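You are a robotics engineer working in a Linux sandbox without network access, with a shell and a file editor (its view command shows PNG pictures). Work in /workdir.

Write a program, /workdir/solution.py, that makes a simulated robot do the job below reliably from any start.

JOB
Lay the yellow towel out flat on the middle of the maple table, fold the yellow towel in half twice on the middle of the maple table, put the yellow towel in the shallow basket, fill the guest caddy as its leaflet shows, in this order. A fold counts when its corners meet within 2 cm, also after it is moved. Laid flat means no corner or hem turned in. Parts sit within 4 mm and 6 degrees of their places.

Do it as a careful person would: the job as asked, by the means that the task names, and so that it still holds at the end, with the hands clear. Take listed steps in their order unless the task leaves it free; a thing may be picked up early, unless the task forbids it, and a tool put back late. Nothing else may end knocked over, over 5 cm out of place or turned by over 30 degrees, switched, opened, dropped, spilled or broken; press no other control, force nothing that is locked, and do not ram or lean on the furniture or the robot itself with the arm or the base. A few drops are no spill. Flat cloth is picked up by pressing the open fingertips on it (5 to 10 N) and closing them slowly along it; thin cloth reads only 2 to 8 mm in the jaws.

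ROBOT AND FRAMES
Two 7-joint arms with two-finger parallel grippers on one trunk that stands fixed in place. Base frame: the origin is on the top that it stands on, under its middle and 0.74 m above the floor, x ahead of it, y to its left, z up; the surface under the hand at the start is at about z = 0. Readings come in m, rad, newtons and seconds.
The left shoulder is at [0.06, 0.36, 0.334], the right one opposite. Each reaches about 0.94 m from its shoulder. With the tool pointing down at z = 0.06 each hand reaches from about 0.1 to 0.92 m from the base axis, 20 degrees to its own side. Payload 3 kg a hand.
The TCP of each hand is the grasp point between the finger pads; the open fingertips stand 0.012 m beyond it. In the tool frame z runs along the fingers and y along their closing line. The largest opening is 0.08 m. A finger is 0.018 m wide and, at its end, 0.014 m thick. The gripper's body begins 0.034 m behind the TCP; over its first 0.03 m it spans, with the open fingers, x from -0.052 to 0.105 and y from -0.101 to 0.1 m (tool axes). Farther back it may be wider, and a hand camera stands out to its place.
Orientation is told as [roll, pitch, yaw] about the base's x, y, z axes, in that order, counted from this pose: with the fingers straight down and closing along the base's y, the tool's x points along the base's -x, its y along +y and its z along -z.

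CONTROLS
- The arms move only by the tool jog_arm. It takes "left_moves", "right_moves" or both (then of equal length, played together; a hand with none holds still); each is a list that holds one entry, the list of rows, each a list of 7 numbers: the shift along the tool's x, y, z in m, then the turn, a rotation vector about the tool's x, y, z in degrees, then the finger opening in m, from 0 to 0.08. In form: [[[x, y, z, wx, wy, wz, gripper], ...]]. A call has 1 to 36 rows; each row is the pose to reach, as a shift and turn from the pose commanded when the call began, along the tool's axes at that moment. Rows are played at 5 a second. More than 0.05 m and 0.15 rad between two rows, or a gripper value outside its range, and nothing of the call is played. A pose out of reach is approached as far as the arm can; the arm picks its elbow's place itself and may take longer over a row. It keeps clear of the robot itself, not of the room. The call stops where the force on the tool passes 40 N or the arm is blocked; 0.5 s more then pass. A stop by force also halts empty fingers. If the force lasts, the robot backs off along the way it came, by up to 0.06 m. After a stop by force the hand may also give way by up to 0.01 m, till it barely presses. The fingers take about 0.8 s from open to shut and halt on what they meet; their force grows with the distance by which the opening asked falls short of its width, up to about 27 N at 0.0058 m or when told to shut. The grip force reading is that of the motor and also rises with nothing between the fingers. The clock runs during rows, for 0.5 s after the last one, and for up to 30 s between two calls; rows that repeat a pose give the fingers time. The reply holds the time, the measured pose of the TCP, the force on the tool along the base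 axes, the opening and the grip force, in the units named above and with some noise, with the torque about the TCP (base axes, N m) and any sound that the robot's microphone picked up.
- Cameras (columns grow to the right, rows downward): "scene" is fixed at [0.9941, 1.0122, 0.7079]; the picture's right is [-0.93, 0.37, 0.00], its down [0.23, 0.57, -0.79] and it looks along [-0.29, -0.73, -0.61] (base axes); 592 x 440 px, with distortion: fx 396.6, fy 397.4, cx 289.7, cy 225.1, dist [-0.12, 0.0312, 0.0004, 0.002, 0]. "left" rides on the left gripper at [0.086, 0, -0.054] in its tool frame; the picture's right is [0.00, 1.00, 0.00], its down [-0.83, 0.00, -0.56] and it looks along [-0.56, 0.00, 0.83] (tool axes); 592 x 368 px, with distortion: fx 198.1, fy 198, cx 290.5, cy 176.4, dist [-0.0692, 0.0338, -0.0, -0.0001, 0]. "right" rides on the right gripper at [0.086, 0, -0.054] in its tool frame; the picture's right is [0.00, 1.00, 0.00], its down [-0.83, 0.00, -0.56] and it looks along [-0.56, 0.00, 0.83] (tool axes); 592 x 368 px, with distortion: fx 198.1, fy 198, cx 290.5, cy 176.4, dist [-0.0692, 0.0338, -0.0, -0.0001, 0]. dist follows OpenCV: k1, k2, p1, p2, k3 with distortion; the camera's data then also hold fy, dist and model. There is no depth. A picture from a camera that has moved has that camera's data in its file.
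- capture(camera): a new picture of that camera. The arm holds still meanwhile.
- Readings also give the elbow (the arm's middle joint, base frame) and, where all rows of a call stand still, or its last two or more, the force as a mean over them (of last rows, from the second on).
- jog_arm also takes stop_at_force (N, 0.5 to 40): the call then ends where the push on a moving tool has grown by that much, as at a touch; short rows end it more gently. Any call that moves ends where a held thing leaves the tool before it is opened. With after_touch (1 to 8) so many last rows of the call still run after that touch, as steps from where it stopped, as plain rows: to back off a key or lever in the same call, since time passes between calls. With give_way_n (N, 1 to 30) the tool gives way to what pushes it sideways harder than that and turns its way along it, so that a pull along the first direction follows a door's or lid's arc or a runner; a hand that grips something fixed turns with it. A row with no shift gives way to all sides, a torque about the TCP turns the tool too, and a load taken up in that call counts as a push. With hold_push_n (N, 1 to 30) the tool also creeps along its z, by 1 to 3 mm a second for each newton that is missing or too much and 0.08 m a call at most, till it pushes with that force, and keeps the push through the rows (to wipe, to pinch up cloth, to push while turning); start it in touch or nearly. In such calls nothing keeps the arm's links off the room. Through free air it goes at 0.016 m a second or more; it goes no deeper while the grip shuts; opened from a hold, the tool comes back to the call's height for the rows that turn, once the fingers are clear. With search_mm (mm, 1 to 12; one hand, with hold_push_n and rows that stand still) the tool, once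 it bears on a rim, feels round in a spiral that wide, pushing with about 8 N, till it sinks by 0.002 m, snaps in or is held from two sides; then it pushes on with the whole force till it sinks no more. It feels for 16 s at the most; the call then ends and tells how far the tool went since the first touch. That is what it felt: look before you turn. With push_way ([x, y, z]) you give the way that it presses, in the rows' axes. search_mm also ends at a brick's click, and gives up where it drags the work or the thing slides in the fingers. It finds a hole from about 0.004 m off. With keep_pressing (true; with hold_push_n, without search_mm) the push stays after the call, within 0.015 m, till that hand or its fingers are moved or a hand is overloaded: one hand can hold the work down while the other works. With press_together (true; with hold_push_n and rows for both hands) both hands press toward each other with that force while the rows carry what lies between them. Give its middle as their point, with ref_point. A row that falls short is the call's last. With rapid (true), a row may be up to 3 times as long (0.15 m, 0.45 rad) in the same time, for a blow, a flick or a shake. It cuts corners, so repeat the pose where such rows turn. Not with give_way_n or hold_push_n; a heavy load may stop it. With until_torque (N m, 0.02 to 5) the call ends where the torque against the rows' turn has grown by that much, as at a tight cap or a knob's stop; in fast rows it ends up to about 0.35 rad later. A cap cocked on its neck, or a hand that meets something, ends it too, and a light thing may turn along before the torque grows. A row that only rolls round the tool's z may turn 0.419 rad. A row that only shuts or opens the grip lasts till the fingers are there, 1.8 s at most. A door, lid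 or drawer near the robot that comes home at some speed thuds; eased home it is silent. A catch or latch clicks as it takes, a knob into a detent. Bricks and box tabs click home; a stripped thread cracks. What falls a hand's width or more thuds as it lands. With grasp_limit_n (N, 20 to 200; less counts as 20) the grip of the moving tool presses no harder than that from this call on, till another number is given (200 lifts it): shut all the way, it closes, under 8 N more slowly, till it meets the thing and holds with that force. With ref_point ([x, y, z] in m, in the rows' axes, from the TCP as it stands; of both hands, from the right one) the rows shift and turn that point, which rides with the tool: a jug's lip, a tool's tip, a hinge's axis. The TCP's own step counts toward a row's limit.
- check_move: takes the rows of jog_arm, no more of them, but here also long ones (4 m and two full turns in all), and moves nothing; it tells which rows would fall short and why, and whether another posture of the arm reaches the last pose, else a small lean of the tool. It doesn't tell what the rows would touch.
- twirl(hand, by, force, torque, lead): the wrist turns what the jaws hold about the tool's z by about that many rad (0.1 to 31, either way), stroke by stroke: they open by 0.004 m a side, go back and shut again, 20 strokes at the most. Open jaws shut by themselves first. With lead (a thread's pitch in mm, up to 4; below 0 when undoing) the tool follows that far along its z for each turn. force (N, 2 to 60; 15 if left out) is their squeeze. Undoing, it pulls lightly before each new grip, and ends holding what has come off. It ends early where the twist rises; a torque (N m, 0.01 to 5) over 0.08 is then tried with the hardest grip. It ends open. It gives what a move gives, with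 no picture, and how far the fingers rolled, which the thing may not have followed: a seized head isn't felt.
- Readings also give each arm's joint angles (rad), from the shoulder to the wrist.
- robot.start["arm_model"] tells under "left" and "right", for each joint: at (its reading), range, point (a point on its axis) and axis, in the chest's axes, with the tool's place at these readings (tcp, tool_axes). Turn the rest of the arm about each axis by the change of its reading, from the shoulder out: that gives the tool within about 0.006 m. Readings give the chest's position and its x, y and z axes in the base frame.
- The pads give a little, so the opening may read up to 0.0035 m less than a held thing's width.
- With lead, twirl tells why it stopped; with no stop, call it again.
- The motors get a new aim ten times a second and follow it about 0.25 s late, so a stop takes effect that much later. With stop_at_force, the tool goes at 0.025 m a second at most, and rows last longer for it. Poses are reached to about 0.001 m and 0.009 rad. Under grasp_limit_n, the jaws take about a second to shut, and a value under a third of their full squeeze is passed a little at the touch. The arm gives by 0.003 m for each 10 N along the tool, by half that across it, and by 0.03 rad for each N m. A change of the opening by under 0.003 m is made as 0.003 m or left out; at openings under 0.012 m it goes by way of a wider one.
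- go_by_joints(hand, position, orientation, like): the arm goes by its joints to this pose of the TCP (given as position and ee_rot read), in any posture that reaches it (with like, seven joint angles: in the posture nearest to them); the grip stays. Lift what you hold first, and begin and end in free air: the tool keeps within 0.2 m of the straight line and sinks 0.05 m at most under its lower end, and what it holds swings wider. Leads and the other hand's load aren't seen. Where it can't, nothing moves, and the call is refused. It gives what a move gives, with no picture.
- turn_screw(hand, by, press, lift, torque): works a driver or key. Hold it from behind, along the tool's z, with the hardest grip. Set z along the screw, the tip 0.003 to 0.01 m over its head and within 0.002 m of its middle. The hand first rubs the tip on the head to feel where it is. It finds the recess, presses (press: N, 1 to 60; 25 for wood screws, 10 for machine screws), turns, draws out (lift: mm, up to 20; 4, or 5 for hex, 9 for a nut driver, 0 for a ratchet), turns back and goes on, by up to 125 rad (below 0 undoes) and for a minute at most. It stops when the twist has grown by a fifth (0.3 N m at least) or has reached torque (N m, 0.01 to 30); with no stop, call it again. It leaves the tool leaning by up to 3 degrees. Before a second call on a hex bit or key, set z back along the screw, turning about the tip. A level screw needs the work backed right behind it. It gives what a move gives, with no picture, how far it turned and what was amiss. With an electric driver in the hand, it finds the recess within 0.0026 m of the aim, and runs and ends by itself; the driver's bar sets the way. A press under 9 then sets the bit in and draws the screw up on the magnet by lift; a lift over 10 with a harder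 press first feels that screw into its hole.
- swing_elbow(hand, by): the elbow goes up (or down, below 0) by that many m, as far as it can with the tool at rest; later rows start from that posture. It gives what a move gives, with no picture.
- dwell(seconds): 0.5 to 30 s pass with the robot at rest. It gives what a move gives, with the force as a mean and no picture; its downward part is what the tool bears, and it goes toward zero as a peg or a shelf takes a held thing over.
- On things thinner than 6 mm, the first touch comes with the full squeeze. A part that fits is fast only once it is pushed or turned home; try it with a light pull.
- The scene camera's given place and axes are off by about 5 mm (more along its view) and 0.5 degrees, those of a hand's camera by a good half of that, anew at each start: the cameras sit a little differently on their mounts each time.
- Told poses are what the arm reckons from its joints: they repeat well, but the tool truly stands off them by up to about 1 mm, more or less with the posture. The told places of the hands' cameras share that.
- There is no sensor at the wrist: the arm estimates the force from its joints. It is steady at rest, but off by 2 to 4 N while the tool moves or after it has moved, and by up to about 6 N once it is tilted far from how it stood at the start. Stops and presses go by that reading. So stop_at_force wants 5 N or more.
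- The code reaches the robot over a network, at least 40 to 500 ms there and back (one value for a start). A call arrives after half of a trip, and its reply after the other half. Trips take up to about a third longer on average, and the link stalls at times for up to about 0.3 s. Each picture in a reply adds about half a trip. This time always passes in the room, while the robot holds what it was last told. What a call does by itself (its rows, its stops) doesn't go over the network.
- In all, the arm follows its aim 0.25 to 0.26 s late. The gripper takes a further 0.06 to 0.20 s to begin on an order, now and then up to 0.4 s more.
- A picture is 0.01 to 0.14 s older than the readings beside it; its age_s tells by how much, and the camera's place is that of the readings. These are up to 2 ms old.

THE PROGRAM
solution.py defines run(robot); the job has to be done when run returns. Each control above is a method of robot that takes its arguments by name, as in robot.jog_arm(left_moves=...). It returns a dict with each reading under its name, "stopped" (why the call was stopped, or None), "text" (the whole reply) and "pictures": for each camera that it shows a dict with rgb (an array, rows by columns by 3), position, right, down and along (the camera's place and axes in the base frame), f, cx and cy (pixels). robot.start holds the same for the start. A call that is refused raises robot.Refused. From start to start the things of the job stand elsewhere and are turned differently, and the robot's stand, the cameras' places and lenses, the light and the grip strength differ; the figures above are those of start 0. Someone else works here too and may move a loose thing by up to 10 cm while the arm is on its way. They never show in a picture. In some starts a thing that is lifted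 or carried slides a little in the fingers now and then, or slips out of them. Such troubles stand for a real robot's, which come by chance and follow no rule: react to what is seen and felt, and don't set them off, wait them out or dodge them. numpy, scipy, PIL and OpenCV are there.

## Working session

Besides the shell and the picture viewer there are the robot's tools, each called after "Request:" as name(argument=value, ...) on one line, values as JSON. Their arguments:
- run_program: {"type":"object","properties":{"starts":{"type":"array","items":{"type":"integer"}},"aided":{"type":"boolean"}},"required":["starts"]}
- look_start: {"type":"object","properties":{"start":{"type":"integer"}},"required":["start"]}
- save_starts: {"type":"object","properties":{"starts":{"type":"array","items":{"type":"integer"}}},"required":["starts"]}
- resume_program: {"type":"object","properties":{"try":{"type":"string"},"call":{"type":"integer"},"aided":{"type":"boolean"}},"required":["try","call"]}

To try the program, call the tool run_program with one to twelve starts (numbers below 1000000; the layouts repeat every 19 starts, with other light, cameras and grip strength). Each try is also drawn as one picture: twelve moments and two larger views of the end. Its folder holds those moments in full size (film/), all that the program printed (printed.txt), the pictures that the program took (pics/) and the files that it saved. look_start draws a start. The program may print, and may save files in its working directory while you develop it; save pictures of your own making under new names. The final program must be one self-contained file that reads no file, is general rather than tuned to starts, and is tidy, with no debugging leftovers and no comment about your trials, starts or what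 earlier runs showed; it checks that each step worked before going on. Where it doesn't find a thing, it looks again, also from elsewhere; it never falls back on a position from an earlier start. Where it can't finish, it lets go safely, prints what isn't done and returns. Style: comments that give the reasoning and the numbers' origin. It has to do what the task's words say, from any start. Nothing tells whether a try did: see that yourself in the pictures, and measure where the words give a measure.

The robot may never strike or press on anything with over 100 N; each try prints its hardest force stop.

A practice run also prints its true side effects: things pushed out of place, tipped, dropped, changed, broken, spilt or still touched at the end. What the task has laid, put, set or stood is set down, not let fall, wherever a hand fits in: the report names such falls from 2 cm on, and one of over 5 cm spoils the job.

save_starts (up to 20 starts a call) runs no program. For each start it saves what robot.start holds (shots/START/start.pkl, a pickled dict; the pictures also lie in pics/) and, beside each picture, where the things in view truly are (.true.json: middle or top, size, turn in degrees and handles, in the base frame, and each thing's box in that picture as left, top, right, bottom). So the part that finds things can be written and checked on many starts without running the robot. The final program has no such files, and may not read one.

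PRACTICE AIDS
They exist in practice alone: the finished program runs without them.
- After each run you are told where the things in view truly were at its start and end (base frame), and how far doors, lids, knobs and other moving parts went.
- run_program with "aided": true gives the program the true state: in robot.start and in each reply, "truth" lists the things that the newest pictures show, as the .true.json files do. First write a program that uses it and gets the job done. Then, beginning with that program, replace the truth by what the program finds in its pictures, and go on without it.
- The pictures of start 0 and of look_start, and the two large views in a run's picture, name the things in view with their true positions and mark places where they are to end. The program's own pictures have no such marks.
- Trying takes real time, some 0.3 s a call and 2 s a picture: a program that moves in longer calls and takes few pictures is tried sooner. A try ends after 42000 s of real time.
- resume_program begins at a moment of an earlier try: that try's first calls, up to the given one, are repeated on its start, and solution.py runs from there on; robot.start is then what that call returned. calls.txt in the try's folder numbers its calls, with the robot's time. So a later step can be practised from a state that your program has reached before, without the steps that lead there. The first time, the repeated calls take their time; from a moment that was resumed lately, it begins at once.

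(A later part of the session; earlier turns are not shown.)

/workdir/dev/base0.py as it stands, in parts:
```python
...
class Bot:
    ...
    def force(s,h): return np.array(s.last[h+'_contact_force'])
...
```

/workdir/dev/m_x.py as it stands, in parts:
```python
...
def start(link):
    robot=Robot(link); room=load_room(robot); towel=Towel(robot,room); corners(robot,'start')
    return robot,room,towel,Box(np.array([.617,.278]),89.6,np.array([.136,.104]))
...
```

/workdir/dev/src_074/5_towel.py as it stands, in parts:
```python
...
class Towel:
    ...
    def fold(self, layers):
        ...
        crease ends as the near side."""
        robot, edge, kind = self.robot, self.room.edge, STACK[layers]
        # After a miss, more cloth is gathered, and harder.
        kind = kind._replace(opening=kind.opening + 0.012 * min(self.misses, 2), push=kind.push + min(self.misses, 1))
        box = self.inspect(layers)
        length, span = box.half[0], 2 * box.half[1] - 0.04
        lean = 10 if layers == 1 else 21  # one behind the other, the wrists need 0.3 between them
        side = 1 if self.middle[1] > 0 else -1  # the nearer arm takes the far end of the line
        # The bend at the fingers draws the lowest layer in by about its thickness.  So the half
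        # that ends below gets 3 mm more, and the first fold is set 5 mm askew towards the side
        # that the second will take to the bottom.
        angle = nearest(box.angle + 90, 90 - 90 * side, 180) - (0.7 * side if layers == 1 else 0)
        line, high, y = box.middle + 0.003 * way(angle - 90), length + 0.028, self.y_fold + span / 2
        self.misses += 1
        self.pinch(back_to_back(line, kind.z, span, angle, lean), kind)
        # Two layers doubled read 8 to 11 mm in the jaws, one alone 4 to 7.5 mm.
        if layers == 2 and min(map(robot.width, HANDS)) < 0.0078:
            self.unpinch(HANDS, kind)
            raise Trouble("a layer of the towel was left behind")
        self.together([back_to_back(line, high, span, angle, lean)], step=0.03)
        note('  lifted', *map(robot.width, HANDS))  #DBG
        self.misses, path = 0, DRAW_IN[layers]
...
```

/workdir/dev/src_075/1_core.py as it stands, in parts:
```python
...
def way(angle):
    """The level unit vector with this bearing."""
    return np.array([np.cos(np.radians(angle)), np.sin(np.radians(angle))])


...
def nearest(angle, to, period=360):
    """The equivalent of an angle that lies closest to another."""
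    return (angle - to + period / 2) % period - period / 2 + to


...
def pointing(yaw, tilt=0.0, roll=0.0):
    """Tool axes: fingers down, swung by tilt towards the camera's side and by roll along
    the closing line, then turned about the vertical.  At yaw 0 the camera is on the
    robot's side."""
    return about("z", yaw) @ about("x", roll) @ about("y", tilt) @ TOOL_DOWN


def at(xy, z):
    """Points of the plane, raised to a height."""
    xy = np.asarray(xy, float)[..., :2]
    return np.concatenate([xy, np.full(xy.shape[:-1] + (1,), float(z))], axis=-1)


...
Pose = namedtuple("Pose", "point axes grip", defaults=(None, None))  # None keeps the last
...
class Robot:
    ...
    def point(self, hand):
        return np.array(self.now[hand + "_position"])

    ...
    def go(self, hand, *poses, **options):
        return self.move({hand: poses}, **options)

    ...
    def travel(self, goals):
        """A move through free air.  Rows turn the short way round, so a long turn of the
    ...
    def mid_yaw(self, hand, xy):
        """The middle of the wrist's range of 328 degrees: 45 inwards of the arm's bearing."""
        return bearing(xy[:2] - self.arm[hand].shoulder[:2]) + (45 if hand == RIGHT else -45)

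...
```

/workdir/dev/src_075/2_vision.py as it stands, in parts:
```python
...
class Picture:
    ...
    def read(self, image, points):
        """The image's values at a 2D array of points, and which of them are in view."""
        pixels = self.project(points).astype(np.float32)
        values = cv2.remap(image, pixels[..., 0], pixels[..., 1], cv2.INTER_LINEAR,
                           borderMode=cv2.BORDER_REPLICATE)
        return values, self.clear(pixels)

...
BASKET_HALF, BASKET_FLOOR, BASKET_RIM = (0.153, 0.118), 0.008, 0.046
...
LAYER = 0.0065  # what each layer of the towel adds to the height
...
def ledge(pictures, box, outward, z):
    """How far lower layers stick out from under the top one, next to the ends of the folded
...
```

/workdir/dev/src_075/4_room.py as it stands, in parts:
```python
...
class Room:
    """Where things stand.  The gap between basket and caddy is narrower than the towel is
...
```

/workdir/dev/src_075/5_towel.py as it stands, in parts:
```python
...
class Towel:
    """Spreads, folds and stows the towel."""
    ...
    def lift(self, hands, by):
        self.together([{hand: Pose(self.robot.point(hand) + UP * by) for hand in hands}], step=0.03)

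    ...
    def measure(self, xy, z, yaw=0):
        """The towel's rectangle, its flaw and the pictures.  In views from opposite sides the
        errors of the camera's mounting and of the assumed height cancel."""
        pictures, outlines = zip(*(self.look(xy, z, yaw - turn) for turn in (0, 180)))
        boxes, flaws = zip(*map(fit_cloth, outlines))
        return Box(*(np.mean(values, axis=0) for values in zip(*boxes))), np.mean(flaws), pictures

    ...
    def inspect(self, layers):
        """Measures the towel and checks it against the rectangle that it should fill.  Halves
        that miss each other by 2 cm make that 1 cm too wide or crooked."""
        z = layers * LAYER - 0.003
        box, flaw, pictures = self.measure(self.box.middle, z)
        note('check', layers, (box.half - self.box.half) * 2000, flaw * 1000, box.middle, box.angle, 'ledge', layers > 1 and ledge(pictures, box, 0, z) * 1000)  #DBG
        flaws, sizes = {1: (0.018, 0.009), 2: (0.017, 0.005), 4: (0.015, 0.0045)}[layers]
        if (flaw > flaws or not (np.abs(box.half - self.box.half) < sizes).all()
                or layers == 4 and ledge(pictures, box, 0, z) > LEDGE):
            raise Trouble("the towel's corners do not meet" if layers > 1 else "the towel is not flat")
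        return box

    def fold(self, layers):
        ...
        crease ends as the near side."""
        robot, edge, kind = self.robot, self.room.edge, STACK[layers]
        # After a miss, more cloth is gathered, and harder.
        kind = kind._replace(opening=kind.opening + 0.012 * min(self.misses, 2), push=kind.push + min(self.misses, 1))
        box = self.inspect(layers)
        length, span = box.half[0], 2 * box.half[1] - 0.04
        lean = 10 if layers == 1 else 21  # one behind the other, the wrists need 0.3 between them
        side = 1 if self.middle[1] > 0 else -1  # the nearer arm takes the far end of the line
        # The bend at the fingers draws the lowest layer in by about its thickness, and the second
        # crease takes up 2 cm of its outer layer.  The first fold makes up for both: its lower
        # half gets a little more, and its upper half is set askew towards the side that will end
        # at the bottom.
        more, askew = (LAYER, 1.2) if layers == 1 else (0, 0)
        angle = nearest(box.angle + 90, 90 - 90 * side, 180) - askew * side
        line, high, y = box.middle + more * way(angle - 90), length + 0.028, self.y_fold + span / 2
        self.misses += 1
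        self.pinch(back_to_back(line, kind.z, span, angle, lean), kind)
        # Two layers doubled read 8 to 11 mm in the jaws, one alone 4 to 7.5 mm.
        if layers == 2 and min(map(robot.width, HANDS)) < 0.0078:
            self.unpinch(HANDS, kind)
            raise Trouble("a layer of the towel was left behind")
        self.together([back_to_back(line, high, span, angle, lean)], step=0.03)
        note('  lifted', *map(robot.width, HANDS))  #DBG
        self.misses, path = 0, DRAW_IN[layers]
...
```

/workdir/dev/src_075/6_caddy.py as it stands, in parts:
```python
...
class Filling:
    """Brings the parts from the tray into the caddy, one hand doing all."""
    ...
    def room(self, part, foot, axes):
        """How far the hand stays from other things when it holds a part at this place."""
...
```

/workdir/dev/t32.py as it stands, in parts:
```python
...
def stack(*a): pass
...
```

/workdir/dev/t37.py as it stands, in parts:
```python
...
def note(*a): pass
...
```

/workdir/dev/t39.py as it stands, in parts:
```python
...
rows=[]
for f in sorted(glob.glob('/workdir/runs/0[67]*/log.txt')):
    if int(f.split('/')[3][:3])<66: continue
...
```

```bash
cd /workdir; ls runs/073_start1001 dev | head -80; for r in 070 071 072 073; do echo == $r; grep "^S start\|^S pinch\|^S down\|^S open\|^END" runs/${r}_*/log.txt | sed 's/runs\/07._start//; s/\/log.txt//' | cut -c1-125 | awk '{print}' | head -70; done
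```

```text
dev:
E.pkl
M.pkl
base0.py
cl0.py
col.py
d1.py
dbg.py
e1.py
e10.py
e11.py
e12.py
e13.py
e14.py
e15.py
e16.py
e17.py
e18.py
e19.py
e2.py
e20.py
e21.py
e22.py
e23.py
e24.py
e25.py
e26.py
e27.py
e3.py
e4.py
e5.py
e6.py
e7.py
e8.py
e9.py
fit0.py
fit1.py
kin0.py
lay2.py
layouts.py
m_c.py
m_caddy.py
m_f2_head.txt
m_fold.py
m_jam.py
m_nocaddy.py
m_room.py
m_s.py
m_s_head.txt
m_spread.py
m_stow.py
m_stow_head.txt
m_tip.py
m_x.py
mk_stow.py
mock.py
mont.py
ortho.py
ortho2.py
queue_405.txt
queue_412.txt
src_047
src_057
src_058
src_059
src_067
src_070
src_071
src_072
src_073
src_074
src_075
stow_table.txt
stowed.pkl
sv.py
t1.py
t10.py
t11.py
t12.py
t13.py
== 070
700:S start out -14  -3   3   1 | along   5   0   0   6 | z   3   6  11  22 | gap 18 | in  97  90 tcp 149.6 w 46.2 open 0.26 
700:S pinch out -12  -2   2  -4 | along   7  -1   1   4 | z   3   7  13  24 | gap 15 | in  93  73 tcp 25.4 w 18.9 open 0.20 t
700:S down  out  -7   1  -1 -10 | along   3  -2   2   2 | z  11  17  22  33 | gap 11 | in  96  77 tcp 38.7 w 17.4 open 0.20 t
700:S open  out  -7   1  -1  -9 | along   3  -2   2   1 | z  11  17  22  32 | gap 11 | in  99 107 tcp 117.0 w 79.5 open 0.26 
700:S start out  -7   1  -1 -10 | along   4  -2   2   2 | z  11  16  22  32 | gap 11 | in  94  96 tcp 150.0 w 79.5 open 0.26 
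700:S pinch out  -6   1  -1 -13 | along   4  -2   2   3 | z  11  17  22  35 | gap 15 | in  88  72 tcp 33.6 w 19.2 open 0.19 t
700:S down  out   0   2  -2 -16 | along   4  -4   4   4 | z  11  18  23  34 | gap 19 | in  88  74 tcp 36.6 w 18.9 open 0.18 t
700:S open  out   0   2  -2 -17 | along   4  -4   4   4 | z  11  18  23  32 | gap 21 | in  91 100 tcp 117.6 w 79.5 open 0.22 
700:S start out   0   2  -2 -17 | along   4  -4   4   2 | z  11  18  23  33 | gap 20 | in  71  82 tcp 149.7 w 79.5 open 0.26 
700:S pinch out   0   1  -1 -15 | along   5  -3   3   0 | z  11  18  23  34 | gap 16 | in  65  68 tcp 34.2 w 18.1 open 0.21 t
700:S down  out  -2   5  -5 -12 | along  13  -5   5  -2 | z  11  17  23  33 | gap 19 | in  68  66 tcp 38.1 w 17.8 open 0.20 t
700:S open  out  -5   5  -5 -15 | along  13  -4   4  -2 | z  11  17  23  33 | gap 21 | in  74  88 tcp 120.1 w 79.5 open 0.26 
700:S start out  -3   4  -4 -16 | along  13  -4   4   0 | z  11  17  23  33 | gap 20 | in  62  89 tcp 149.9 w 79.5 open 0.26 
700:S pinch out   0   4  -4 -13 | along  16  -3   3  -5 | z  12  17  24  32 | gap 25 | in  56  67 tcp 35.4 w 20.4 open 0.21 t
700:S down  out   2   5  -5 -15 | along  23  -3   3  -1 | z  13  16  23  32 | gap 29 | in  49  70 tcp 39.5 w 18.9 open 0.20 t
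700:S open  out  -2   5  -5 -18 | along  22  -2   2   0 | z  13  16  24  33 | gap 27 | in  58  95 tcp 119.2 w 79.5 open 0.26 
700:S start out  -1   6  -6 -18 | along  22  -2   2   1 | z  13  16  24  34 | gap 27 | in  79  89 tcp 150.0 w 79.5 open 0.26 
700:S pinch out   1   5  -5 -17 | along  24  -4   4   0 | z  12  16  23  32 | gap 31 | in  72  72 tcp 34.5 w 21.5 open 0.20 t
701:S start out -14  -3   3   0 | along   4   1  -1   8 | z   3   5  10  18 | gap 18 | in  95  82 tcp 149.6 w 45.8 open 0.27 
701:S pinch out -13  -3   3  -1 | along   7   1  -1   8 | z   3   6  10  19 | gap 18 | in  87  66 tcp 26.8 w 18.5 open 0.19 t
701:S down  out -31  -2   2  -9 | along  11   1  -1  19 | z  11  11  17  24 | gap 35 | in  77  78 tcp 38.3 w 17.4 open 0.19 t
701:S open  out -34  -2   2 -15 | along   6   1  -1  18 | z  11  11  16  22 | gap 36 | in  89  99 tcp 118.0 w 80.1 open 0.24 
705:S start out -20  -1   1  -6 | along   3   1  -1   7 | z   3   3   9  18 | gap 22 | in  98  96 tcp 149.4 w 45.6 open 0.28 
705:S pinch out -20  -2   2  -6 | along   4   0   0   2 | z   3   3   8  19 | gap 22 | in  92  80 tcp 26.4 w 14.8 open 0.21 t
706:S start out -25  -2   2  -4 | along  13   2  -2   5 | z   4   3   9  19 | gap 31 | in  71  98 tcp 150.2 w 46.5 open 0.28 
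706:S pinch out -20   1  -1  -6 | along  17   4  -4   3 | z   4   3  10  22 | gap 28 | in  66  80 tcp 26.3 w 17.0 open 0.22 t
706:S down  out   2   7  -7  -9 | along   2  -2   2   0 | z  11  19  23  32 | gap 16 | in  72  77 tcp 38.7 w 14.9 open 0.20 t
706:S open  out   2   7  -7 -11 | along   2  -1   1   1 | z  11  17  23  29 | gap 18 | in  79 102 tcp 116.8 w 79.7 open 0.24 
708:S start out -15  -3   3  -5 | along   7   2  -2   8 | z   3   5  10  18 | gap 20 | in  97  98 tcp 150.2 w 45.6 open 0.27 
708:S pinch out -14  -3   3  -6 | along   8   3  -3   3 | z   3   5  10  20 | gap 20 | in  90  83 tcp 24.7 w 17.8 open 0.20 t
708:S down  out  -4  -1   1 -12 | along   5   2  -2   6 | z  11  16  21  33 | gap 15 | in  87  90 tcp 36.5 w 16.4 open 0.20 t
708:S open  out  -4  -1   1 -12 | along   5   2  -2   6 | z  11  16  21  30 | gap 16 | in  95 115 tcp 116.8 w 79.6 open 0.25 
708:S start out  -5  -1   1 -13 | along   4   2  -2   5 | z  11  16  21  28 | gap 16 | in  70  86 tcp 150.0 w 79.6 open 0.27 
708:S pinch out  -4  -1   1  -9 | along   5   2  -2   4 | z  11  16  21  28 | gap 12 | in  64  63 tcp 33.0 w 16.0 open 0.21 t
708:S down  out -10  -1   1 -12 | along   8   4  -4   4 | z  11  14  22  28 | gap 16 | in  67  60 tcp 41.4 w 15.6 open 0.19 t
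708:S open  out  -9  -2   2 -15 | along   7   3  -3   4 | z  11  13  22  28 | gap 18 | in  74  88 tcp 120.6 w 79.8 open 0.24 
708:S start out  -9  -2   2 -14 | along   7   3  -3   5 | z  11  13  22  27 | gap 18 | in  95  76 tcp 149.6 w 79.8 open 0.24 
708:S pinch out  -6  -1   1 -12 | along  11   5  -5   7 | z  12  15  22  29 | gap 17 | in  83  72 tcp 36.3 w 19.0 open 0.19 t
708:S down  out   6  -2   2  -9 | along   0   6  -6   5 | z  13  16  23  30 | gap 16 | in  82  73 tcp 40.4 w 18.2 open 0.18 t
708:S open  out   8  -2   2 -15 | along  -1   4  -4   5 | z  12  16  23  28 | gap 23 | in  93  95 tcp 119.7 w 80.0 open 0.22 
708:S start out   8  -2   2 -15 | along  -1   4  -4   5 | z  12  16  23  28 | gap 24 | in  96  77 tcp 149.7 w 80.0 open 0.24 
708:S pinch out  10  -1   1 -13 | along  -2   5  -5   8 | z  13  17  22  28 | gap 25 | in  85  61 tcp 33.6 w 22.8 open 0.17 t
709:S start out -10  -1   1   2 | along   2  -1   1   4 | z   3   7  12  24 | gap 12 | in 100  89 tcp 149.9 w 46.0 open 0.27 
709:S pinch out  -8  -1   1  -3 | along   3  -1   1   4 | z   3   7  12  29 | gap 9 | in  95  75 tcp 25.4 w 21.5 open 0.19 t=
709:S down  out   1   2  -2  -2 | along  -3  -3   3  -3 | z  11  17  21  39 | gap 7 | in  99  77 tcp 38.5 w 17.9 open 0.19 t=
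709:S open  out   0   2  -2  -3 | along  -2  -3   3  -2 | z  11  17  20  34 | gap 7 | in 103 102 tcp 119.5 w 79.6 open 0.25 t
709:S start out   0   2  -2  -3 | along  -3  -3   3  -2 | z  11  17  20  34 | gap 7 | in  71  92 tcp 149.8 w 79.6 open 0.25 t
709:S pinch out   0   2  -2  -1 | along  -2  -3   3  -4 | z  11  17  20  35 | gap 7 | in  69  65 tcp 33.9 w 19.9 open 0.19 t=
709:S down  out  -6   1  -1   1 | along   3  -4   4  -2 | z  11  13  20  34 | gap 10 | in  69  65 tcp 37.3 w 19.1 open 0.18 t
709:S open  out  -6   2  -2  -3 | along   3  -4   4  -1 | z  11  13  20  33 | gap 10 | in  78  89 tcp 118.5 w 80.0 open 0.23 
709:S start out  -5   2  -2  -3 | along   3  -4   4  -1 | z  11  13  20  33 | gap 10 | in  69  90 tcp 149.9 w 80.0 open 0.26 
709:S pinch out  -5   1  -1  -2 | along   4  -3   3  -5 | z  11  14  20  34 | gap 10 | in  63  70 tcp 33.5 w 19.9 open 0.18 t
709:S down  out  -8   0   0   3 | along   5  -2   2 -14 | z  11  13  18  35 | gap 22 | in  64  69 tcp 36.7 w 19.5 open 0.17 t
709:S open  out  -7   1  -1   2 | along   3  -2   2 -10 | z  11  13  19  34 | gap 16 | in  73  92 tcp 118.0 w 80.0 open 0.23 
718:S start out -15  -3   3  -5 | along   3   1  -1   6 | z   3   7  12  21 | gap 18 | in  75  98 tcp 149.7 w 45.6 open 0.27 
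718:S pinch out -16  -3   3  -7 | along   6   2  -2   1 | z   3   8  12  29 | gap 20 | in  67  83 tcp 25.1 w 18.2 open 0.21 t
718:S down  out -12  -1   1 -12 | along  12   4  -4   0 | z  11  15  21  36 | gap 21 | in  62  91 tcp 37.1 w 16.8 open 0.19 t
718:S open  out -13  -2   2 -12 | along  10   3  -3   0 | z  11  15  21  32 | gap 19 | in  71 118 tcp 118.2 w 80.0 open 0.24 
718:S start out -13  -2   2 -13 | along  10   4  -4   1 | z  11  15  21  31 | gap 20 | in  95  96 tcp 150.3 w 80.0 open 0.25 
718:S pinch out -11   0   0 -16 | along  14   4  -4   4 | z  11  16  21  35 | gap 21 | in  83  80 tcp 35.4 w 17.3 open 0.19 t
718:S down  out  -2   2  -2 -25 | along   2   1  -1  11 | z  11  19  26  30 | gap 29 | in  77  83 tcp 38.7 w 16.6 open 0.18 t
718:S open  out  -2   2  -2 -25 | along   3   0   0   8 | z  11  16  23  30 | gap 28 | in  87 111 tcp 118.4 w 79.5 open 0.23 
718:S start out  -2   2  -2 -26 | along   2   1  -1   6 | z  11  16  23  30 | gap 28 | in  89 101 tcp 150.2 w 79.5 open 0.26 
718:S pinch out  -3   2  -2 -22 | along   4   1  -1  10 | z  11  16  24  30 | gap 25 | in  83  77 tcp 33.1 w 15.8 open 0.20 t
718:S down  out -16   0   0 -17 | along  16   4  -4   5 | z  11  16  22  31 | gap 25 | in  83  77 tcp 39.6 w 15.0 open 0.19 t
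718:S open  out -17  -1   1 -18 | along  13   2  -2   4 | z  11  16  22  29 | gap 23 | in  91 104 tcp 121.2 w 80.0 open 0.22 
718:S start out -17  -1   1 -19 | along  12   2  -2   2 | z  11  16  22  30 | gap 22 | in  72  65 tcp 149.7 w 80.0 open 0.23 
718:S pinch out -10   1  -1 -22 | along  15   2  -2  11 | z  11  17  23  32 | gap 25 | in  62  61 tcp 36.1 w 19.2 open 0.18 t
718:S down  out  -5   0   0 -24 | along   6   2  -2  11 | z  11  16  22  32 | gap 28 | in  63  60 tcp 40.4 w 18.6 open 0.17 t
718:S open  out  -2  -1   1 -25 | along   3   2  -2   7 | z  11  16  22  28 | gap 27 | in  74  84 tcp 118.9 w 79.8 open 0.21 
== 071
800:S start out -16  -1   1  -9 | along   5   1  -1   9 | z   3   3  10  20 | gap 19 | in  95 100 tcp 149.6 w 46.2 open 0.27 
800:S pinch out -17  -1   1 -13 | along   7   1  -1  11 | z   3   3  10  22 | gap 19 | in  91  80 tcp 25.0 w 18.7 open 0.20 t
800:S down  out  -1  -1   1 -15 | along -19  -2   2  16 | z  12  12  20  34 | gap 38 | in  76  94 tcp 36.8 w 17.6 open 0.20 t
800:S open  out   1   0   0 -17 | along -19  -2   2  14 | z  11  12  19  29 | gap 37 | in  85 118 tcp 118.9 w 79.6 open 0.24 
800:END t=634/1608  [[399,682,11],[384,675,12],[381,675,19],[375,654,29]] 0.26 GAP4 37
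801:S start out -16  -3   3  -7 | along   5   1  -1   8 | z   3   4   9  20 | gap 19 | in  99  96 tcp 150.2 w 46.0 open 0.27 
801:S pinch out -16  -2   2  -8 | along   6   1  -1   3 | z   3   3   8  22 | gap 20 | in  92  82 tcp 23.4 w 19.6 open 0.21 t
801:S down  out  -2  -4   4 -15 | along  -6   2  -2   6 | z  11  15  20  30 | gap 21 | in  99  76 tcp 35.3 w 17.5 open 0.21 t
801:S open  out  -2  -3   3 -16 | along  -6   3  -3   6 | z  11  14  21  29 | gap 21 | in 104 102 tcp 116.9 w 80.0 open 0.24 
801:END t=648/1739  [[397,565,29],[400,585,21],[397,578,14],[405,581,11]] 0.27 GAP4 20
802:S start out -16  -4   4  -7 | along   4   1  -1   7 | z   3   6  11  20 | gap 20 | in  98  94 tcp 149.8 w 46.0 open 0.27 
802:S pinch out -15  -3   3  -8 | along   5   1  -1   2 | z   3   6  11  21 | gap 19 | in  93  84 tcp 24.1 w 19.0 open 0.20 t
802:S down  out   1   1  -1 -15 | along  -8   0   0   5 | z  11  16  22  31 | gap 21 | in  89  90 tcp 36.7 w 17.3 open 0.20 t
802:S open  out   2   1  -1 -15 | along  -8   0   0   4 | z  11  16  22  29 | gap 21 | in  98 113 tcp 117.6 w 80.0 open 0.24 
802:END t=806/2308  [[431,666,16],[440,666,11],[425,651,29],[430,665,22]] 0.25 GAP4 21
803:S start out -20  -4   4 -13 | along   9   1  -1  12 | z   3   7  11  20 | gap 25 | in  94 102 tcp 150.3 w 45.9 open 0.28 
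803:S pinch out -19  -3   3 -14 | along  10   1  -1  11 | z   3   7  11  21 | gap 25 | in  92  77 tcp 26.7 w 18.8 open 0.21 t
803:S down  out   1  -1   1 -19 | along -18   1  -1  14 | z  11  17  22  28 | gap 37 | in  91  81 tcp 39.3 w 17.6 open 0.20 t
803:S open  out   2  -1   1 -19 | along -17   0   0  12 | z  11  17  22  27 | gap 36 | in  97 106 tcp 118.6 w 80.1 open 0.25 
805:S start out -18  -1   1 -10 | along   7   2  -2   6 | z   3   3   9  16 | gap 21 | in  96  98 tcp 149.8 w 45.8 open 0.26 
805:S pinch out -17  -1   1 -12 | along   8   2  -2   8 | z   3   3   9  17 | gap 21 | in  92  77 tcp 27.2 w 18.9 open 0.20 t
805:S down  out  -4   3  -3 -23 | along -13  -7   7  25 | z  11  14  17  25 | gap 43 | in  73  96 tcp 38.6 w 17.6 open 0.20 t
805:S open  out  -3   4  -4 -25 | along -13  -6   6  19 | z  11  15  18  21 | gap 39 | in  83 120 tcp 119.5 w 79.7 open 0.25 
805:END t=662/1718  [[393,519,11],[384,525,15],[374,516,18],[363,493,21]] 0.26 GAP4 40
806:S start out -17  -1   1  -8 | along   6   0   0   9 | z   3   3  10  23 | gap 18 | in  96  98 tcp 149.7 w 45.9 open 0.28 
806:S pinch out -16  -1   1 -12 | along   9   1  -1   9 | z   3   3   9  27 | gap 19 | in  89  80 tcp 24.7 w 20.5 open 0.20 t
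806:S down  out -34   2  -2 -13 | along   9  -1   1   7 | z  11  11  17  34 | gap 37 | in  86  89 tcp 37.4 w 18.1 open 0.19 t
806:S open  out -33   2  -2 -17 | along   4  -1   1   8 | z  11  11  16  29 | gap 36 | in  97 108 tcp 118.2 w 79.9 open 0.23 
806:END t=642/1527  [[386,439,12],[382,474,11],[383,471,17],[379,455,29]] 0.26 GAP4 35
807:S start out -18  -2   2  -4 | along   7   3  -3   5 | z   3   3  10  20 | gap 22 | in  97  97 tcp 149.8 w 45.7 open 0.27 
807:S pinch out -17  -1   1  -5 | along   8   3  -3   3 | z   3   3  10  20 | gap 21 | in  93  83 tcp 26.1 w 19.4 open 0.21 t
807:S down  out -18   0   0  -3 | along   8   0   0   0 | z  11  11  18  30 | gap 20 | in  85  93 tcp 39.0 w 17.5 open 0.20 t
807:S open  out -20   0   0  -6 | along   6   0   0   1 | z  11  11  18  28 | gap 21 | in  92 118 tcp 117.6 w 79.9 open 0.26 
807:END t=828/2190  [[426,650,18],[425,645,28],[419,631,11],[426,651,11]] 0.26 GAP4 21
808:S start out -18  -1   1 -12 | along   7   1  -1  10 | z   3   4  10  20 | gap 22 | in  95 103 tcp 150.1 w 46.0 open 0.27 
808:S pinch out -17  -1   1 -15 | along  10   1  -1  12 | z   3   4  10  20 | gap 21 | in  87  87 tcp 23.8 w 18.9 open 0.21 t
808:S down  out -15   1  -1 -23 | along  20  -2   2  26 | z  11  16  22  28 | gap 37 | in  68 100 tcp 36.6 w 17.3 open 0.21 t
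808:S open  out -16   1  -1 -25 | along  19  -2   2  24 | z  11  16  22  28 | gap 37 | in  75 128 tcp 117.0 w 79.8 open 0.25 
808:END t=744/1714  [[446,647,11],[465,665,17],[461,663,22],[441,638,28]] 0.27 GAP4 36
809:S start out -16   0   0 -14 | along   2   1  -1   6 | z   3   4  10  22 | gap 17 | in  99 100 tcp 149.9 w 46.1 open 0.28 
809:S pinch out -16   0   0 -15 | along   6   0   0   6 | z   3   4  10  26 | gap 17 | in  93  89 tcp 22.7 w 20.9 open 0.21 t
809:S down  out  -6  -1   1 -14 | along   6   0   0   3 | z  11  14  20  34 | gap 15 | in  93  89 tcp 33.8 w 15.8 open 0.21 t
809:S open  out  -6  -1   1 -14 | along   6   0   0   2 | z  11  14  20  32 | gap 15 | in  98 117 tcp 116.2 w 79.9 open 0.24 
809:END t=649/1557  [[374,703,11],[379,711,14],[378,712,20],[377,696,32]] 0.25 GAP4 16
810:S start out -13  -3   3  -7 | along   1   1  -1   7 | z   3   5  10  23 | gap 15 | in  98  96 tcp 150.2 w 46.2 open 0.26 
810:S pinch out -13  -2   2  -8 | along   2   1  -1   4 | z   3   6  10  22 | gap 16 | in  91  81 tcp 25.0 w 19.0 open 0.20 t
810:S down  out   1   0   0 -15 | along -11   1  -1   8 | z  11  14  20  31 | gap 24 | in  90  88 tcp 37.2 w 17.4 open 0.20 t
810:S open  out   1  -1   1 -16 | along -10   1  -1   6 | z  11  14  20  31 | gap 23 | in  98 110 tcp 118.1 w 79.5 open 0.25 
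810:END t=778/1953  [[429,571,14],[440,574,11],[426,555,31],[431,574,21]] 0.26 GAP4 24
811:S start out -17  -1   1 -11 | along   4   0   0   9 | z   3   3  10  23 | gap 18 | in  93 101 tcp 149.9 w 45.9 open 0.27 
811:S pinch out -16   0   0 -14 | along   7   1  -1  11 | z   3   3   9  25 | gap 19 | in  88  84 tcp 24.0 w 17.5 open 0.21 t
811:S down  out  -8   1  -1 -23 | along  11  -2   2  24 | z  12  14  24  34 | gap 36 | in  71  97 tcp 37.5 w 16.6 open 0.21 t
811:S open  out  -9   1  -1 -24 | along  10  -2   2  22 | z  12  14  22  32 | gap 35 | in  78 123 tcp 117.4 w 79.8 open 0.26 
811:END t=547/1422  [[465,500,12],[478,509,14],[473,507,22],[453,486,32]] 0.27 GAP4 34
== 072
903:S start out -17   0   0   2 | along   4   0   0   3 | z   3   3   9  19 | gap 19 | in 298 144 tcp 302.6 w 40.2 46.2 open 
903:S pinch out -17   0   0  -1 | along   4   0   0   2 | z   3   7  13  27 | gap 17 | in  96  62 tcp 26.6 w 19.6 20.4 open 0
903:S down  out -14   1  -1   0 | along   3   0   0  -3 | z  11  12  19  31 | gap 16 | in 101  61 tcp 40.4 w 16.7 17.5 open 0
903:S open  out -14   1  -1   1 | along   5   0   0  -3 | z  11  12  19  29 | gap 17 | in 101  93 tcp 118.0 w 80.0 80.0 open 
903:END t=434/1216  [[654,535,11],[649,520,12],[649,522,19],[647,521,29]] 0.25 GAP4 16
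905:S start out -15   1  -1 -11 | along   5   0   0   9 | z   3   6  12  21 | gap 17 | in 292 151 tcp 303.1 w 40.1 46.4 open 
905:S pinch out -14   1  -1 -12 | along   2   0   0   8 | z   3   9  14  22 | gap 16 | in  95  67 tcp 26.1 w 17.5 18.1 open 0
907:S start out -18  -1   1   1 | along   4   0   0   4 | z   3   3   9  19 | gap 19 | in 285 144 tcp 302.4 w 40.3 46.5 open 
907:S pinch out -16   0   0  -9 | along   2   0   0  -2 | z   3   5  11  30 | gap 17 | in  99  71 tcp 25.7 w 18.2 15.8 open 0
907:S down  out  -8   1  -1 -21 | along   3   0   0  -8 | z  11  16  22  56 | gap 23 | in  98  72 tcp 37.3 w 16.5 14.9 open 0
907:S open  out  -9   0   0  -3 | along   2   0   0  -4 | z  11  15  21  33 | gap 10 | in  98 107 tcp 116.2 w 79.9 79.9 open 
907:END t=460/1343  [[364,605,11],[366,614,15],[366,614,21],[366,611,33]] 0.25 GAP4 9
908:S start out -16  -2   2  -2 | along   6   0   0   8 | z   3   7  12  20 | gap 20 | in -29 139 tcp 302.5 w 40.3 46.2 open 
908:S pinch out -14  -1   1  -7 | along   5   1  -1   6 | z   3  10  18  30 | gap 17 | in  95  59 tcp 26.8 w 20.5 16.5 open 0
908:S down  out  51  -1   1  -2 | along -28   1  -1   7 | z  15  15  21  31 | gap 64 | in  97  57 tcp 39.8 w 19.1 14.2 open 0
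908:S open  out  50  -2   2   1 | along -27   1  -1   8 | z  15  12  19  27 | gap 60 | in  96  85 tcp 119.3 w 79.9 79.5 open 
909:S start out -13  -2   2 -10 | along   5  -1   1  14 | z   3   6  11  19 | gap 17 | in 290 150 tcp 302.6 w 40.5 46.5 open 
909:S pinch out -11  -2   2 -13 | along   3  -1   1  11 | z   3  10  15  25 | gap 17 | in  92  68 tcp 24.6 w 18.5 20.8 open 0
909:S down  out -13   0   0 -17 | along   0   0   0   9 | z  11  15  21  31 | gap 19 | in  98  72 tcp 37.6 w 17.5 17.3 open 0
909:S open  out -12   0   0 -14 | along   0   0   0  10 | z  11  15  20  30 | gap 17 | in  98  88 tcp 123.0 w 80.0 80.0 open 
909:END t=656/1979  [[601,465,30],[586,455,20],[587,455,15],[591,467,11]] 0.27 GAP4 18
910:S start out -11  -7   7   8 | along   3   0   0   2 | z   3   7   8  16 | gap 19 | in 300 134 tcp 303.1 w 40.3 46.0 open 
910:S pinch out -10  -6   6   5 | along   3  -1   1   0 | z   3   7  10  21 | gap 16 | in  92  62 tcp 26.3 w 15.9 16.6 open 0
911:S start out -24   0   0   1 | along  11   1  -1   5 | z   3   3   9  17 | gap 27 | in 295 143 tcp 302.6 w 40.2 46.2 open 
911:S pinch out -25   0   0   0 | along  11   0   0   5 | z   2   3   9  21 | gap 27 | in  92  69 tcp 26.3 w 16.2 16.5 open 0
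911:S down  out -22   0   0   0 | along  11   1  -1   1 | z  11  11  17  27 | gap 26 | in  92  71 tcp 41.0 w 15.9 16.2 open 0
911:S open  out -24  -1   1   3 | along  12   1  -1   1 | z  11  11  17  26 | gap 29 | in  92 100 tcp 117.5 w 79.9 79.7 open 
== 073
1001:S start out -16  -4   4   1 | along   7   1  -1   5 | z   3   5   9  19 | gap 21 | in 294 150 tcp 302.8 w 40.0 46.1 open
1001:S pinch out -17  -3   3  -2 | along   3   0   0   4 | z   2   8  13  25 | gap 20 | in  98  63 tcp 24.8 w 20.5 18.1 open 
1001:S down  out -18   0   0  -5 | along   6   0   0  -1 | z  11  13  19  35 | gap 19 | in 102  67 tcp 37.8 w 17.1 16.9 open 
1001:S open  out -19   0   0  -3 | along   5   0   0   1 | z  11  12  18  28 | gap 20 | in 101 100 tcp 115.0 w 80.0 80.0 open
1001:END t=601/975  [[442,449,11],[448,466,13],[447,465,19],[444,462,28]] 0.26 GAP4 18
1002:S start out -16  -2   2  -6 | along   4   0   0  12 | z   3   7  12  20 | gap 18 | in 281 159 tcp 303.1 w 40.1 46.4 open
1002:S pinch out -13  -2   2 -12 | along   3   0   0   7 | z   3  12  17  33 | gap 15 | in  94  65 tcp 26.7 w 18.8 18.2 open 
1002:S down  out -18   0   0 -16 | along   2   1  -1   9 | z  11  13  19  35 | gap 19 | in  94  72 tcp 39.4 w 18.2 16.6 open 
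1002:S open  out -18   0   0 -14 | along   3   1  -1   9 | z  11  11  18  29 | gap 19 | in  93 105 tcp 116.4 w 79.6 80.0 open
1002:END t=716/1273  [[377,623,11],[376,605,11],[369,609,29],[379,623,18]] 0.27 GAP4 18
1003:S start out -12  -3   3   1 | along  -1   0   0   7 | z   3   7  13  19 | gap 16 | in -30 151 tcp 302.5 w 40.0 46.4 open
1003:S pinch out  -9  -2   2  -3 | along  -2   0   0   8 | z   3  13  21  29 | gap 12 | in  94  56 tcp 26.9 w 19.4 18.0 open 
1003:S down  out  -7  -2   2  -1 | along  -7   2  -2   9 | z  11  17  22  30 | gap 17 | in  97  56 tcp 40.0 w 16.8 17.1 open 
1003:S open  out  -8  -2   2   0 | along  -7   1  -1   8 | z  11  16  21  27 | gap 17 | in  97  90 tcp 117.5 w 79.5 80.0 open
1003:END t=587/984  [[409,130,16],[418,134,11],[402,129,27],[412,126,21]] 0.26 GAP4 17
1005:S start out -12  -2   2  -6 | along   1   1  -1   1 | z   3   7  12  20 | gap 14 | in 298 141 tcp 302.6 w 40.0 46.4 open
1005:S pinch out  -9  -1   1 -11 | along   0   0   0   1 | z   3   9  14  24 | gap 12 | in 100  67 tcp 25.6 w 16.6 17.3 open 
1005:S down  out  -5   1  -1 -15 | along  -3  -1   1   3 | z  11  16  22  31 | gap 16 | in 101  69 tcp 39.4 w 16.0 16.6 open 
1005:S open  out  -5   0   0 -13 | along  -3  -1   1   4 | z  11  16  22  28 | gap 14 | in 101 101 tcp 116.2 w 79.7 80.0 open
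1005:END t=652/1131  [[553,336,11],[552,331,16],[553,330,22],[562,341,29]] 0.26 GAP4 14
1006:S start out -18  -2   2  -3 | along   2  -1   1   6 | z   3   7  13  20 | gap 20 | in 295 146 tcp 302.4 w 39.9 46.2 open
1006:S pinch out -17  -1   1 -11 | along   1  -1   1   5 | z   3  10  16  25 | gap 18 | in  96  64 tcp 26.3 w 14.3 15.5 open 
1006:S down  out  -8  -2   2 -16 | along  -5   1  -1   8 | z  11  17  23  28 | gap 20 | in  96  70 tcp 39.6 w 13.7 14.6 open 
1006:S open  out  -7  -1   1 -11 | along  -5   1  -1   9 | z  11  17  23  27 | gap 16 | in  95 102 tcp 117.7 w 79.7 79.7 open
1007:S start out -16   0   0   1 | along   6   0   0   8 | z   3   3   9  16 | gap 18 | in 272 156 tcp 302.9 w 40.3 45.8 open
1007:S pinch out -16   0   0  -7 | along   5  -2   2   5 | z   3   5  12  23 | gap 18 | in  96  68 tcp 26.3 w 18.5 17.4 open 
1007:S down  out   1   2  -2 -10 | along   9   1  -1   4 | z  11  17  23  30 | gap 13 | in  97  70 tcp 40.2 w 17.2 15.9 open 
1007:S open  out   0   2  -2  -9 | along   9   1  -1   4 | z  11  17  23  30 | gap 11 | in  97 101 tcp 117.2 w 80.0 80.0 open
1007:S start out -18  -2   2  -1 | along   7   0   0   8 | z   3   3   8  17 | gap 21 | in 270 156 tcp 302.5 w 40.3 45.6 open
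1007:S pinch out -19  -2   2  -4 | along   5  -1   1   4 | z   3   3   8  22 | gap 21 | in  96  67 tcp 26.0 w 18.7 17.8 open 
1007:S down  out  46   0   0 -10 | along -18  -1   1   7 | z  24  16  21  28 | gap 62 | in  94  69 tcp 40.0 w 15.5 16.3 open 
1008:S start out -13  -3   3  -2 | along   4  -1   1   9 | z   3   5  11  17 | gap 16 | in 291 152 tcp 303.2 w 40.3 45.8 open
1008:S pinch out -11  -2   2 -11 | along   4   0   0  11 | z   4   8  17  27 | gap 16 | in  90  67 tcp 27.1 w 18.5 17.5 open 
1008:S down  out -56  -1   1 -12 | along -19   1  -1  14 | z   9  11  24  31 | gap 60 | in  91  69 tcp 40.1 w 16.6 17.0 open 
1008:S open  out -56  -1   1 -11 | along -20   1  -1  13 | z  11  11  17  26 | gap 60 | in  90 102 tcp 116.1 w 79.9 79.4 open
1008:END t=852/1470  [[410,588,25],[426,598,17],[423,596,11],[433,536,11]] 0.27 GAP4 62
1009:S start out -20  -1   1  -5 | along   5  -3   3   9 | z   3   4   9  20 | gap 21 | in 293 148 tcp 303.7 w 39.5 46.0 open
1009:S pinch out -20   0   0 -11 | along   3  -3   3   7 | z   3   3   8  24 | gap 20 | in  94  69 tcp 26.5 w 18.2 18.2 open 
1009:S down  out -22   0   0 -15 | along   3  -2   2   9 | z  11  11  16  30 | gap 22 | in  92  72 tcp 39.1 w 17.9 16.7 open 
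1009:S open  out -21   0   0 -12 | along   3  -2   2   8 | z  11  11  16  27 | gap 21 | in  91 103 tcp 116.2 w 79.8 80.2 open
1009:END t=788/1502  [[382,632,11],[383,654,11],[379,653,16],[375,639,27]] 0.27 GAP4 22
1011:S start out -12  -8   8   7 | along   5   1  -1   6 | z   3   7   9  18 | gap 21 | in 284 153 tcp 303.0 w 39.5 45.8 open
1011:S pinch out -12  -7   7   3 | along   4   1  -1  -1 | z   3   8  11  28 | gap 20 | in  95  65 tcp 25.8 w 17.1 16.4 open 
1011:S down  out  21  -6   6   3 | along  -2   0   0   0 | z  13  17  22  34 | gap 28 | in  94  65 tcp 39.2 w 15.7 15.4 open 
1011:S open  out  21  -5   5   5 | along  -2   0   0   3 | z  12  16  21  30 | gap 26 | in  92 100 tcp 116.3 w 80.1 79.8 open
1012:S start out -14  -4   4  -2 | along   3  -1   1   7 | z   3   6  10  19 | gap 18 | in 283 155 tcp 302.2 w 39.9 46.5 open
1012:S pinch out -12  -3   3 -10 | along   0  -1   1   5 | z   3   9  14  28 | gap 15 | in  96  65 tcp 25.8 w 18.6 20.3 open 
1012:S down  out  -2  -1   1 -16 | along   2  -1   1  13 | z  11  17  22  30 | gap 21 | in  93  72 tcp 38.1 w 17.8 18.4 open 
1012:S open  out  -2  -2   2 -14 | along   2  -1   1  11 | z  11  17  22  28 | gap 19 | in  91 103 tcp 116.9 w 80.0 80.0 open
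1013:S start out -13  -3   3  -1 | along   4   1  -1   6 | z   3   6  12  19 | gap 16 | in 296 147 tcp 302.8 w 40.1 46.5 open
1013:S pinch out  -9  -1   1 -14 | along   2   1  -1   5 | z   4  10  18  29 | gap 16 | in  96  64 tcp 25.1 w 17.9 17.4 open 
1013:S down  out  -7   0   0 -19 | along   4   0   0  13 | z  11  15  22  30 | gap 23 | in  90  73 tcp 38.1 w 16.7 16.5 open 
1013:S open  out  -7  -1   1 -14 | along   4   0   0  12 | z  11  15  22  28 | gap 19 | in  91 104 tcp 115.6 w 80.0 80.0 open
1013:END t=782/1378  [[642,371,28],[635,354,22],[635,356,14],[637,365,11]] 0.25 GAP4 18
1018:S start out -28   0   0  -2 | along  11  -1   1   8 | z   3   3  10  15 | gap 30 | in 294 142 tcp 303.2 w 40.0 46.4 open
1018:S pinch out -26  -1   1  -5 | along  10  -1   1   9 | z   3   3  15  24 | gap 29 | in  93  64 tcp 25.3 w 20.9 20.5 open 
1018:S down  out -25   0   0 -14 | along   7   0   0  11 | z  11  13  22  30 | gap 26 | in  92  72 tcp 39.1 w 19.4 18.4 open 
1018:S open  out -25   0   0 -12 | along   7  -1   1  11 | z  11  12  20  25 | gap 26 | in  92 102 tcp 121.8 w 79.9 79.6 open
```

```bash
cd /workdir; for r in 070 071 072 073 074; do echo == $r; grep -n "line, high\|line = \|angle = nearest(box.angle + 90, 90\|line, " dev/src_$r/5_towel.py | head -4; grep -n -A1 "^DRAW_IN" dev/src_$r/5_towel.py; done; ls runs/074_start1118 runs/074_start1118/pics | head -70 | tr '\n' ' '
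```

```text
== 070
16:def pinch_spot(outline, tip, closing, deeper):
22:    lack = sum(np.maximum(need + deeper - depth_in(outline, spots + shift), 0) ** 2
138:            outline = find_outline(picture, z)
155:    def corner_grip(self, hand, outline, tip, inward, skew, both):
11:DRAW_IN = {1: ((0.033, 0.151, 30), (-0.032, 0.042, 25), (-0.092, 0.034, 15), (-0.21, 0.028, 10)),
12-           2: ((0.033, 0.108, 30), (-0.092, 0.11, 21), (-0.142, 0.085, 17), (-0.182, 0.055, 13), (-0.2, 0.033, 10))}
== 071
16:def pinch_spot(outline, tip, closing, deeper):
22:    lack = sum(np.maximum(need + deeper - depth_in(outline, spots + shift), 0) ** 2
140:            outline = find_outline(picture, z)
157:    def corner_grip(self, hand, outline, tip, inward, skew, both):
11:DRAW_IN = {1: ((0.033, 0.151, 30), (-0.032, 0.042, 25), (-0.092, 0.034, 15), (-0.21, 0.028, 10)),
12-           2: ((0.033, 0.108, 30), (-0.092, 0.11, 21), (-0.142, 0.085, 17), (-0.182, 0.055, 13), (-0.2, 0.033, 10))}
== 072
16:def pinch_spot(outline, tip, closing, deeper):
22:    lack = sum(np.maximum(need + deeper - depth_in(outline, spots + shift), 0) ** 2
140:            outline = find_outline(picture, z)
157:    def corner_grip(self, hand, outline, tip, inward, skew, both):
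11:DRAW_IN = {1: ((0.033, 0.151, 30), (-0.032, 0.042, 25), (-0.092, 0.034, 15), (-0.21, 0.028, 10)),
12-           2: ((0.033, 0.083, 30), (-0.032, 0.042, 25), (-0.092, 0.034, 15), (-0.175, 0.032, 10))}
== 073
18:def pinch_spot(outline, tip, closing, deeper):
24:    lack = sum(np.maximum(need + deeper - depth_in(outline, spots + shift), 0) ** 2
148:            outline = find_outline(picture, z)
165:    def corner_grip(self, hand, outline, tip, inward, skew, both):
13:DRAW_IN = {1: ((0.033, 0.151, 30, 0), (-0.032, 0.042, 25, 0), (-0.092, 0.034, 15, 0), (-0.21, 0.028, 10, 0)),
14-           2: ((0.033, 0.083, 30, 0), (-0.032, 0.042, 25, 5), (-0.092, 0.036, 23, 11), (-0.15, 0.034, 21, 11))}
== 074
18:def pinch_spot(outline, tip, closing, deeper):
24:    lack = sum(np.maximum(need + deeper - depth_in(outline, spots + shift), 0) ** 2
149:            outline = find_outline(picture, z)
167:    def corner_grip(self, hand, outline, tip, inward, skew, both):
13:DRAW_IN = {1: ((0.033, 0.151, 30, 0), (-0.032, 0.042, 25, 0), (-0.092, 0.034, 15, 0), (-0.21, 0.028, 10, 0)),
14-           2: ((0.033, 0.083, 30, 0), (-0.032, 0.042, 25, 5), (-0.092, 0.036, 23, 11), (-0.15, 0.034, 21, 11))}
runs/074_start1118: calls.txt film film.png log.txt pics printed.txt solution.py  runs/074_start1118/pics: 000_left.json 000_left.png 000_right.json 000_right.png 000_scene.json 000_scene.png 004_left.json 004_left.png 006_left.json 006_left.png 007_left.json 007_left.png 010_left.json 010_left.png 013_right.json 013_right.png 015_right.json 015_right.png 018_left.json 018_left.png 020_left.json 020_left.png 035_left.json 035_left.png 039_left.json 039_left.png 040_scene.json 040_scene.png 052_right.json 052_right.png 056_right.json 056_right.png 057_scene.json 057_scene.png 074_left.json 074_left.png 075_scene.json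 075_scene.png 092_left.json 092_left.png 093_scene.json 093_scene.png 110_left.json 110_left.png 111_scene.json 111_scene.png 113_left.json 113_left.png 114_scene.json 114_scene.png 117_left.json 117_left.png 118_scene.json 118_scene.png 134_left.json 134_left.png 135_scene.json 135_scene.png 138_left.json 138_left.png 
```

```bash
cd /workdir; for r in 071 072; do echo == $r; awk '/def fold\(/,/# ---- stowing/' dev/src_$r/5_towel.py | grep -v '^\s*#' | sed -n 5,32p; done
```

```text
== 071
        robot, edge, kind = self.robot, self.room.edge, STACK[layers]
        box = self.inspect(layers)
        length, span = box.half[0], 2 * box.half[1] - 0.04
        lean = 10 if layers == 1 else 21  # one behind the other, the wrists need 0.3 between them
        side = 1 if self.middle[1] > 0 else -1  # the nearer arm takes the far end of the line
        angle = nearest(box.angle + 90, 90 - 90 * side, 180)
        line, high, y = box.middle - 0.002 * way(angle + 90), length + 0.028, self.y_fold + span / 2
        self.pinch(back_to_back(line, kind.z, span, angle, lean), kind)
        if layers == 2 and min(map(robot.width, HANDS)) < 0.0075:
            self.unpinch(HANDS, kind)
            raise Trouble("a layer of the towel was left behind")
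        self.together([back_to_back(line, high, span, angle, lean)], step=0.03)
        note('  lifted', *map(robot.width, HANDS))  #DBG
        path = DRAW_IN[layers]
        self.together([back_to_back(line + t * ([0.6, y] - line), high, span, angle + t * (90 - angle), lean)
                       for t in np.arange(1, 7) / 6] + [back_to_back([edge + path[0][0], y], high, span, roll=30)], rest=3)
        self.together([back_to_back([edge + x, y], z, span, roll=roll) for x, z, roll in path], step=0.025)
        note('  laid', *map(robot.width, HANDS))  #DBG
        self.let_go(HANDS, 0.045 if layers == 1 else 0)
        half = np.array([box.half[1], length / 2])
        self.box = Box(np.array([edge + path[-1][0] - 0.02 + half[1], y]), 90, half)
        self.ends = 90 - angle  #DBG

== 072
        robot, edge, kind = self.robot, self.room.edge, STACK[layers]
        kind = kind._replace(opening=kind.opening + 0.012 * min(self.misses, 2), push=kind.push + min(self.misses, 1))
        box = self.inspect(layers)
        length, span = box.half[0], 2 * box.half[1] - 0.04
        lean = 10 if layers == 1 else 21  # one behind the other, the wrists need 0.3 between them
        side = 1 if self.middle[1] > 0 else -1  # the nearer arm takes the far end of the line
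        angle = nearest(box.angle + 90, 90 - 90 * side, 180)
        line, high, y = box.middle, length + 0.028, self.y_fold + span / 2
        self.misses += 1
        self.pinch(back_to_back(line, kind.z, span, angle, lean), kind)
        if layers == 2 and min(map(robot.width, HANDS)) < 0.007:
            self.unpinch(HANDS, kind)
            raise Trouble("a layer of the towel was left behind")
        self.together([back_to_back(line, high, span, angle, lean)], step=0.03)
        note('  lifted', *map(robot.width, HANDS))  #DBG
        self.misses, path = 0, DRAW_IN[layers]
        self.together([back_to_back(line + t * ([0.6, y] - line), high, span, angle + t * (90 - angle), lean)
                       for t in np.arange(1, 7) / 6] + [back_to_back([edge + path[0][0], y], high, span, roll=30)], rest=3)
        self.together([back_to_back([edge + x, y], z, span, roll=roll) for x, z, roll in path], step=0.025)
        note('  laid', *map(robot.width, HANDS))  #DBG
        self.let_go(HANDS, 0.045 if layers == 1 else 0)
        half = np.array([box.half[1], length / 2])
        self.box = Box(np.array([edge + path[-1][0] - 0.02 + half[1], y]), 90, half)
        self.ends, self.order = 90 - angle, None  #DBG
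```

```bash
cd /workdir; python3 - <<'EOF'
def sub(f,a,b):
    s=open(f).read(); assert s.count(a)==1,(f,a,s.count(a)); open(f,'w').write(s.replace(a,b))
T='src/5_towel.py'
sub(T,'''        # The bend at the fingers draws the lowest layer in by about its thickness, and the second
        # crease takes up 2 cm of its outer layer.  The first fold makes up for both: its lower
        # half gets a little more, and its upper half is set askew towards the side that will end
        # at the bottom.
        more, askew = (LAYER, 1.2) if layers == 1 else (0, 0)
        angle = nearest(box.angle + 90, 90 - 90 * side, 180) - askew * side
        line, high, y = box.middle + more * way(angle - 90), length + 0.028, self.y_fold + span / 2
''','''        # The bend at the fingers draws the lowest layer in by about its thickness.  So the half
        # that ends below gets 2.5 mm more, and the first fold is set 5 mm askew towards the side
        # that the second will take to the bottom.
        angle = nearest(box.angle + 90, 90 - 90 * side, 180) - (0.7 * side if layers == 1 else 0)
        line, high, y = box.middle + 0.0025 * way(angle - 90), length + 0.028, self.y_fold + span / 2
''')
sub(T,"2: (0.017, 0.005)","2: (0.012, 0.005)")
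EOF
cat > dev/m_stroke.py <<'EOF'
_CAP=640
Filling.run=lambda self:None
Room.return_caddy=lambda self:None
def _stroke(self,box,aim,z,push):
    robot=self.robot
    ends=nearest(box.angle,self.ends,180)
    spot=box.middle+(box.half[0]-0.037)*way(ends)-(box.half[1]-0.05)*way(aim)
    robot.travel({LEFT:Pose(at(spot,0.1),pointing(nearest(aim,robot.mid_yaw(LEFT,spot),180)),0.016)})
    robot.go(LEFT,Pose(at(spot,0.06)),rest=2); f0=robot.force(LEFT)
    robot.go(LEFT,Pose(at(spot,z)),step=0.005,stop_at_force=8,rest=1); p=robot.point(LEFT); f1=robot.force(LEFT)
    opt=dict(hold_push_n=push) if push else dict(stop_at_force=20)
    robot.go(LEFT,*([Pose(p)]*(3 if push else 0)),Pose(p-at(0.014*way(aim),0)),step=0.003,**opt)
    note('stroke z',z,push,'tcp',p[2]*1000,robot.point(LEFT)[2]*1000,'f',f1-f0,robot.force(LEFT)-f0)
    self.lift([LEFT],0.08)
    stack(self,'pat  ',aim)
def _check(self):
    basket,z=self.room.basket,BASKET_FLOOR+4*LAYER-0.003
    self.ends=self.ends0+basket.angle
    kinds=[(0.043,0),(0.039,0),(0.038,6)]; k=int(abs(self.robot.link.start['pictures']['scene']['position'][0])*1e4)%3
    box,flaw,pictures=self.measure(basket.middle,z,25)
    aim=nearest(box.angle+90,basket.angle+self.crease,180)
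    note('smooth',(box.half-self.box.half)*2000,flaw*1000,'ledge',ledge(pictures,box,aim+180,z)*1000)
    stack(self,'pat  ',aim)
    for zz,push in kinds[k:]+kinds[:k]:
        _stroke(self,box,aim,zz,push)
    box,flaw,pictures=self.measure(basket.middle,z,25)
    note('smooth',(box.half-self.box.half)*2000,flaw*1000,'ledge',ledge(pictures,box,aim+180,z)*1000)
Towel.check_stowed=_check
def _ret(self):
    pass
Room.return_basket=_ret
EOF
python3 build.py dev/m_stroke.py; cp -r src dev/src_076
```

```text
1885 lines
```

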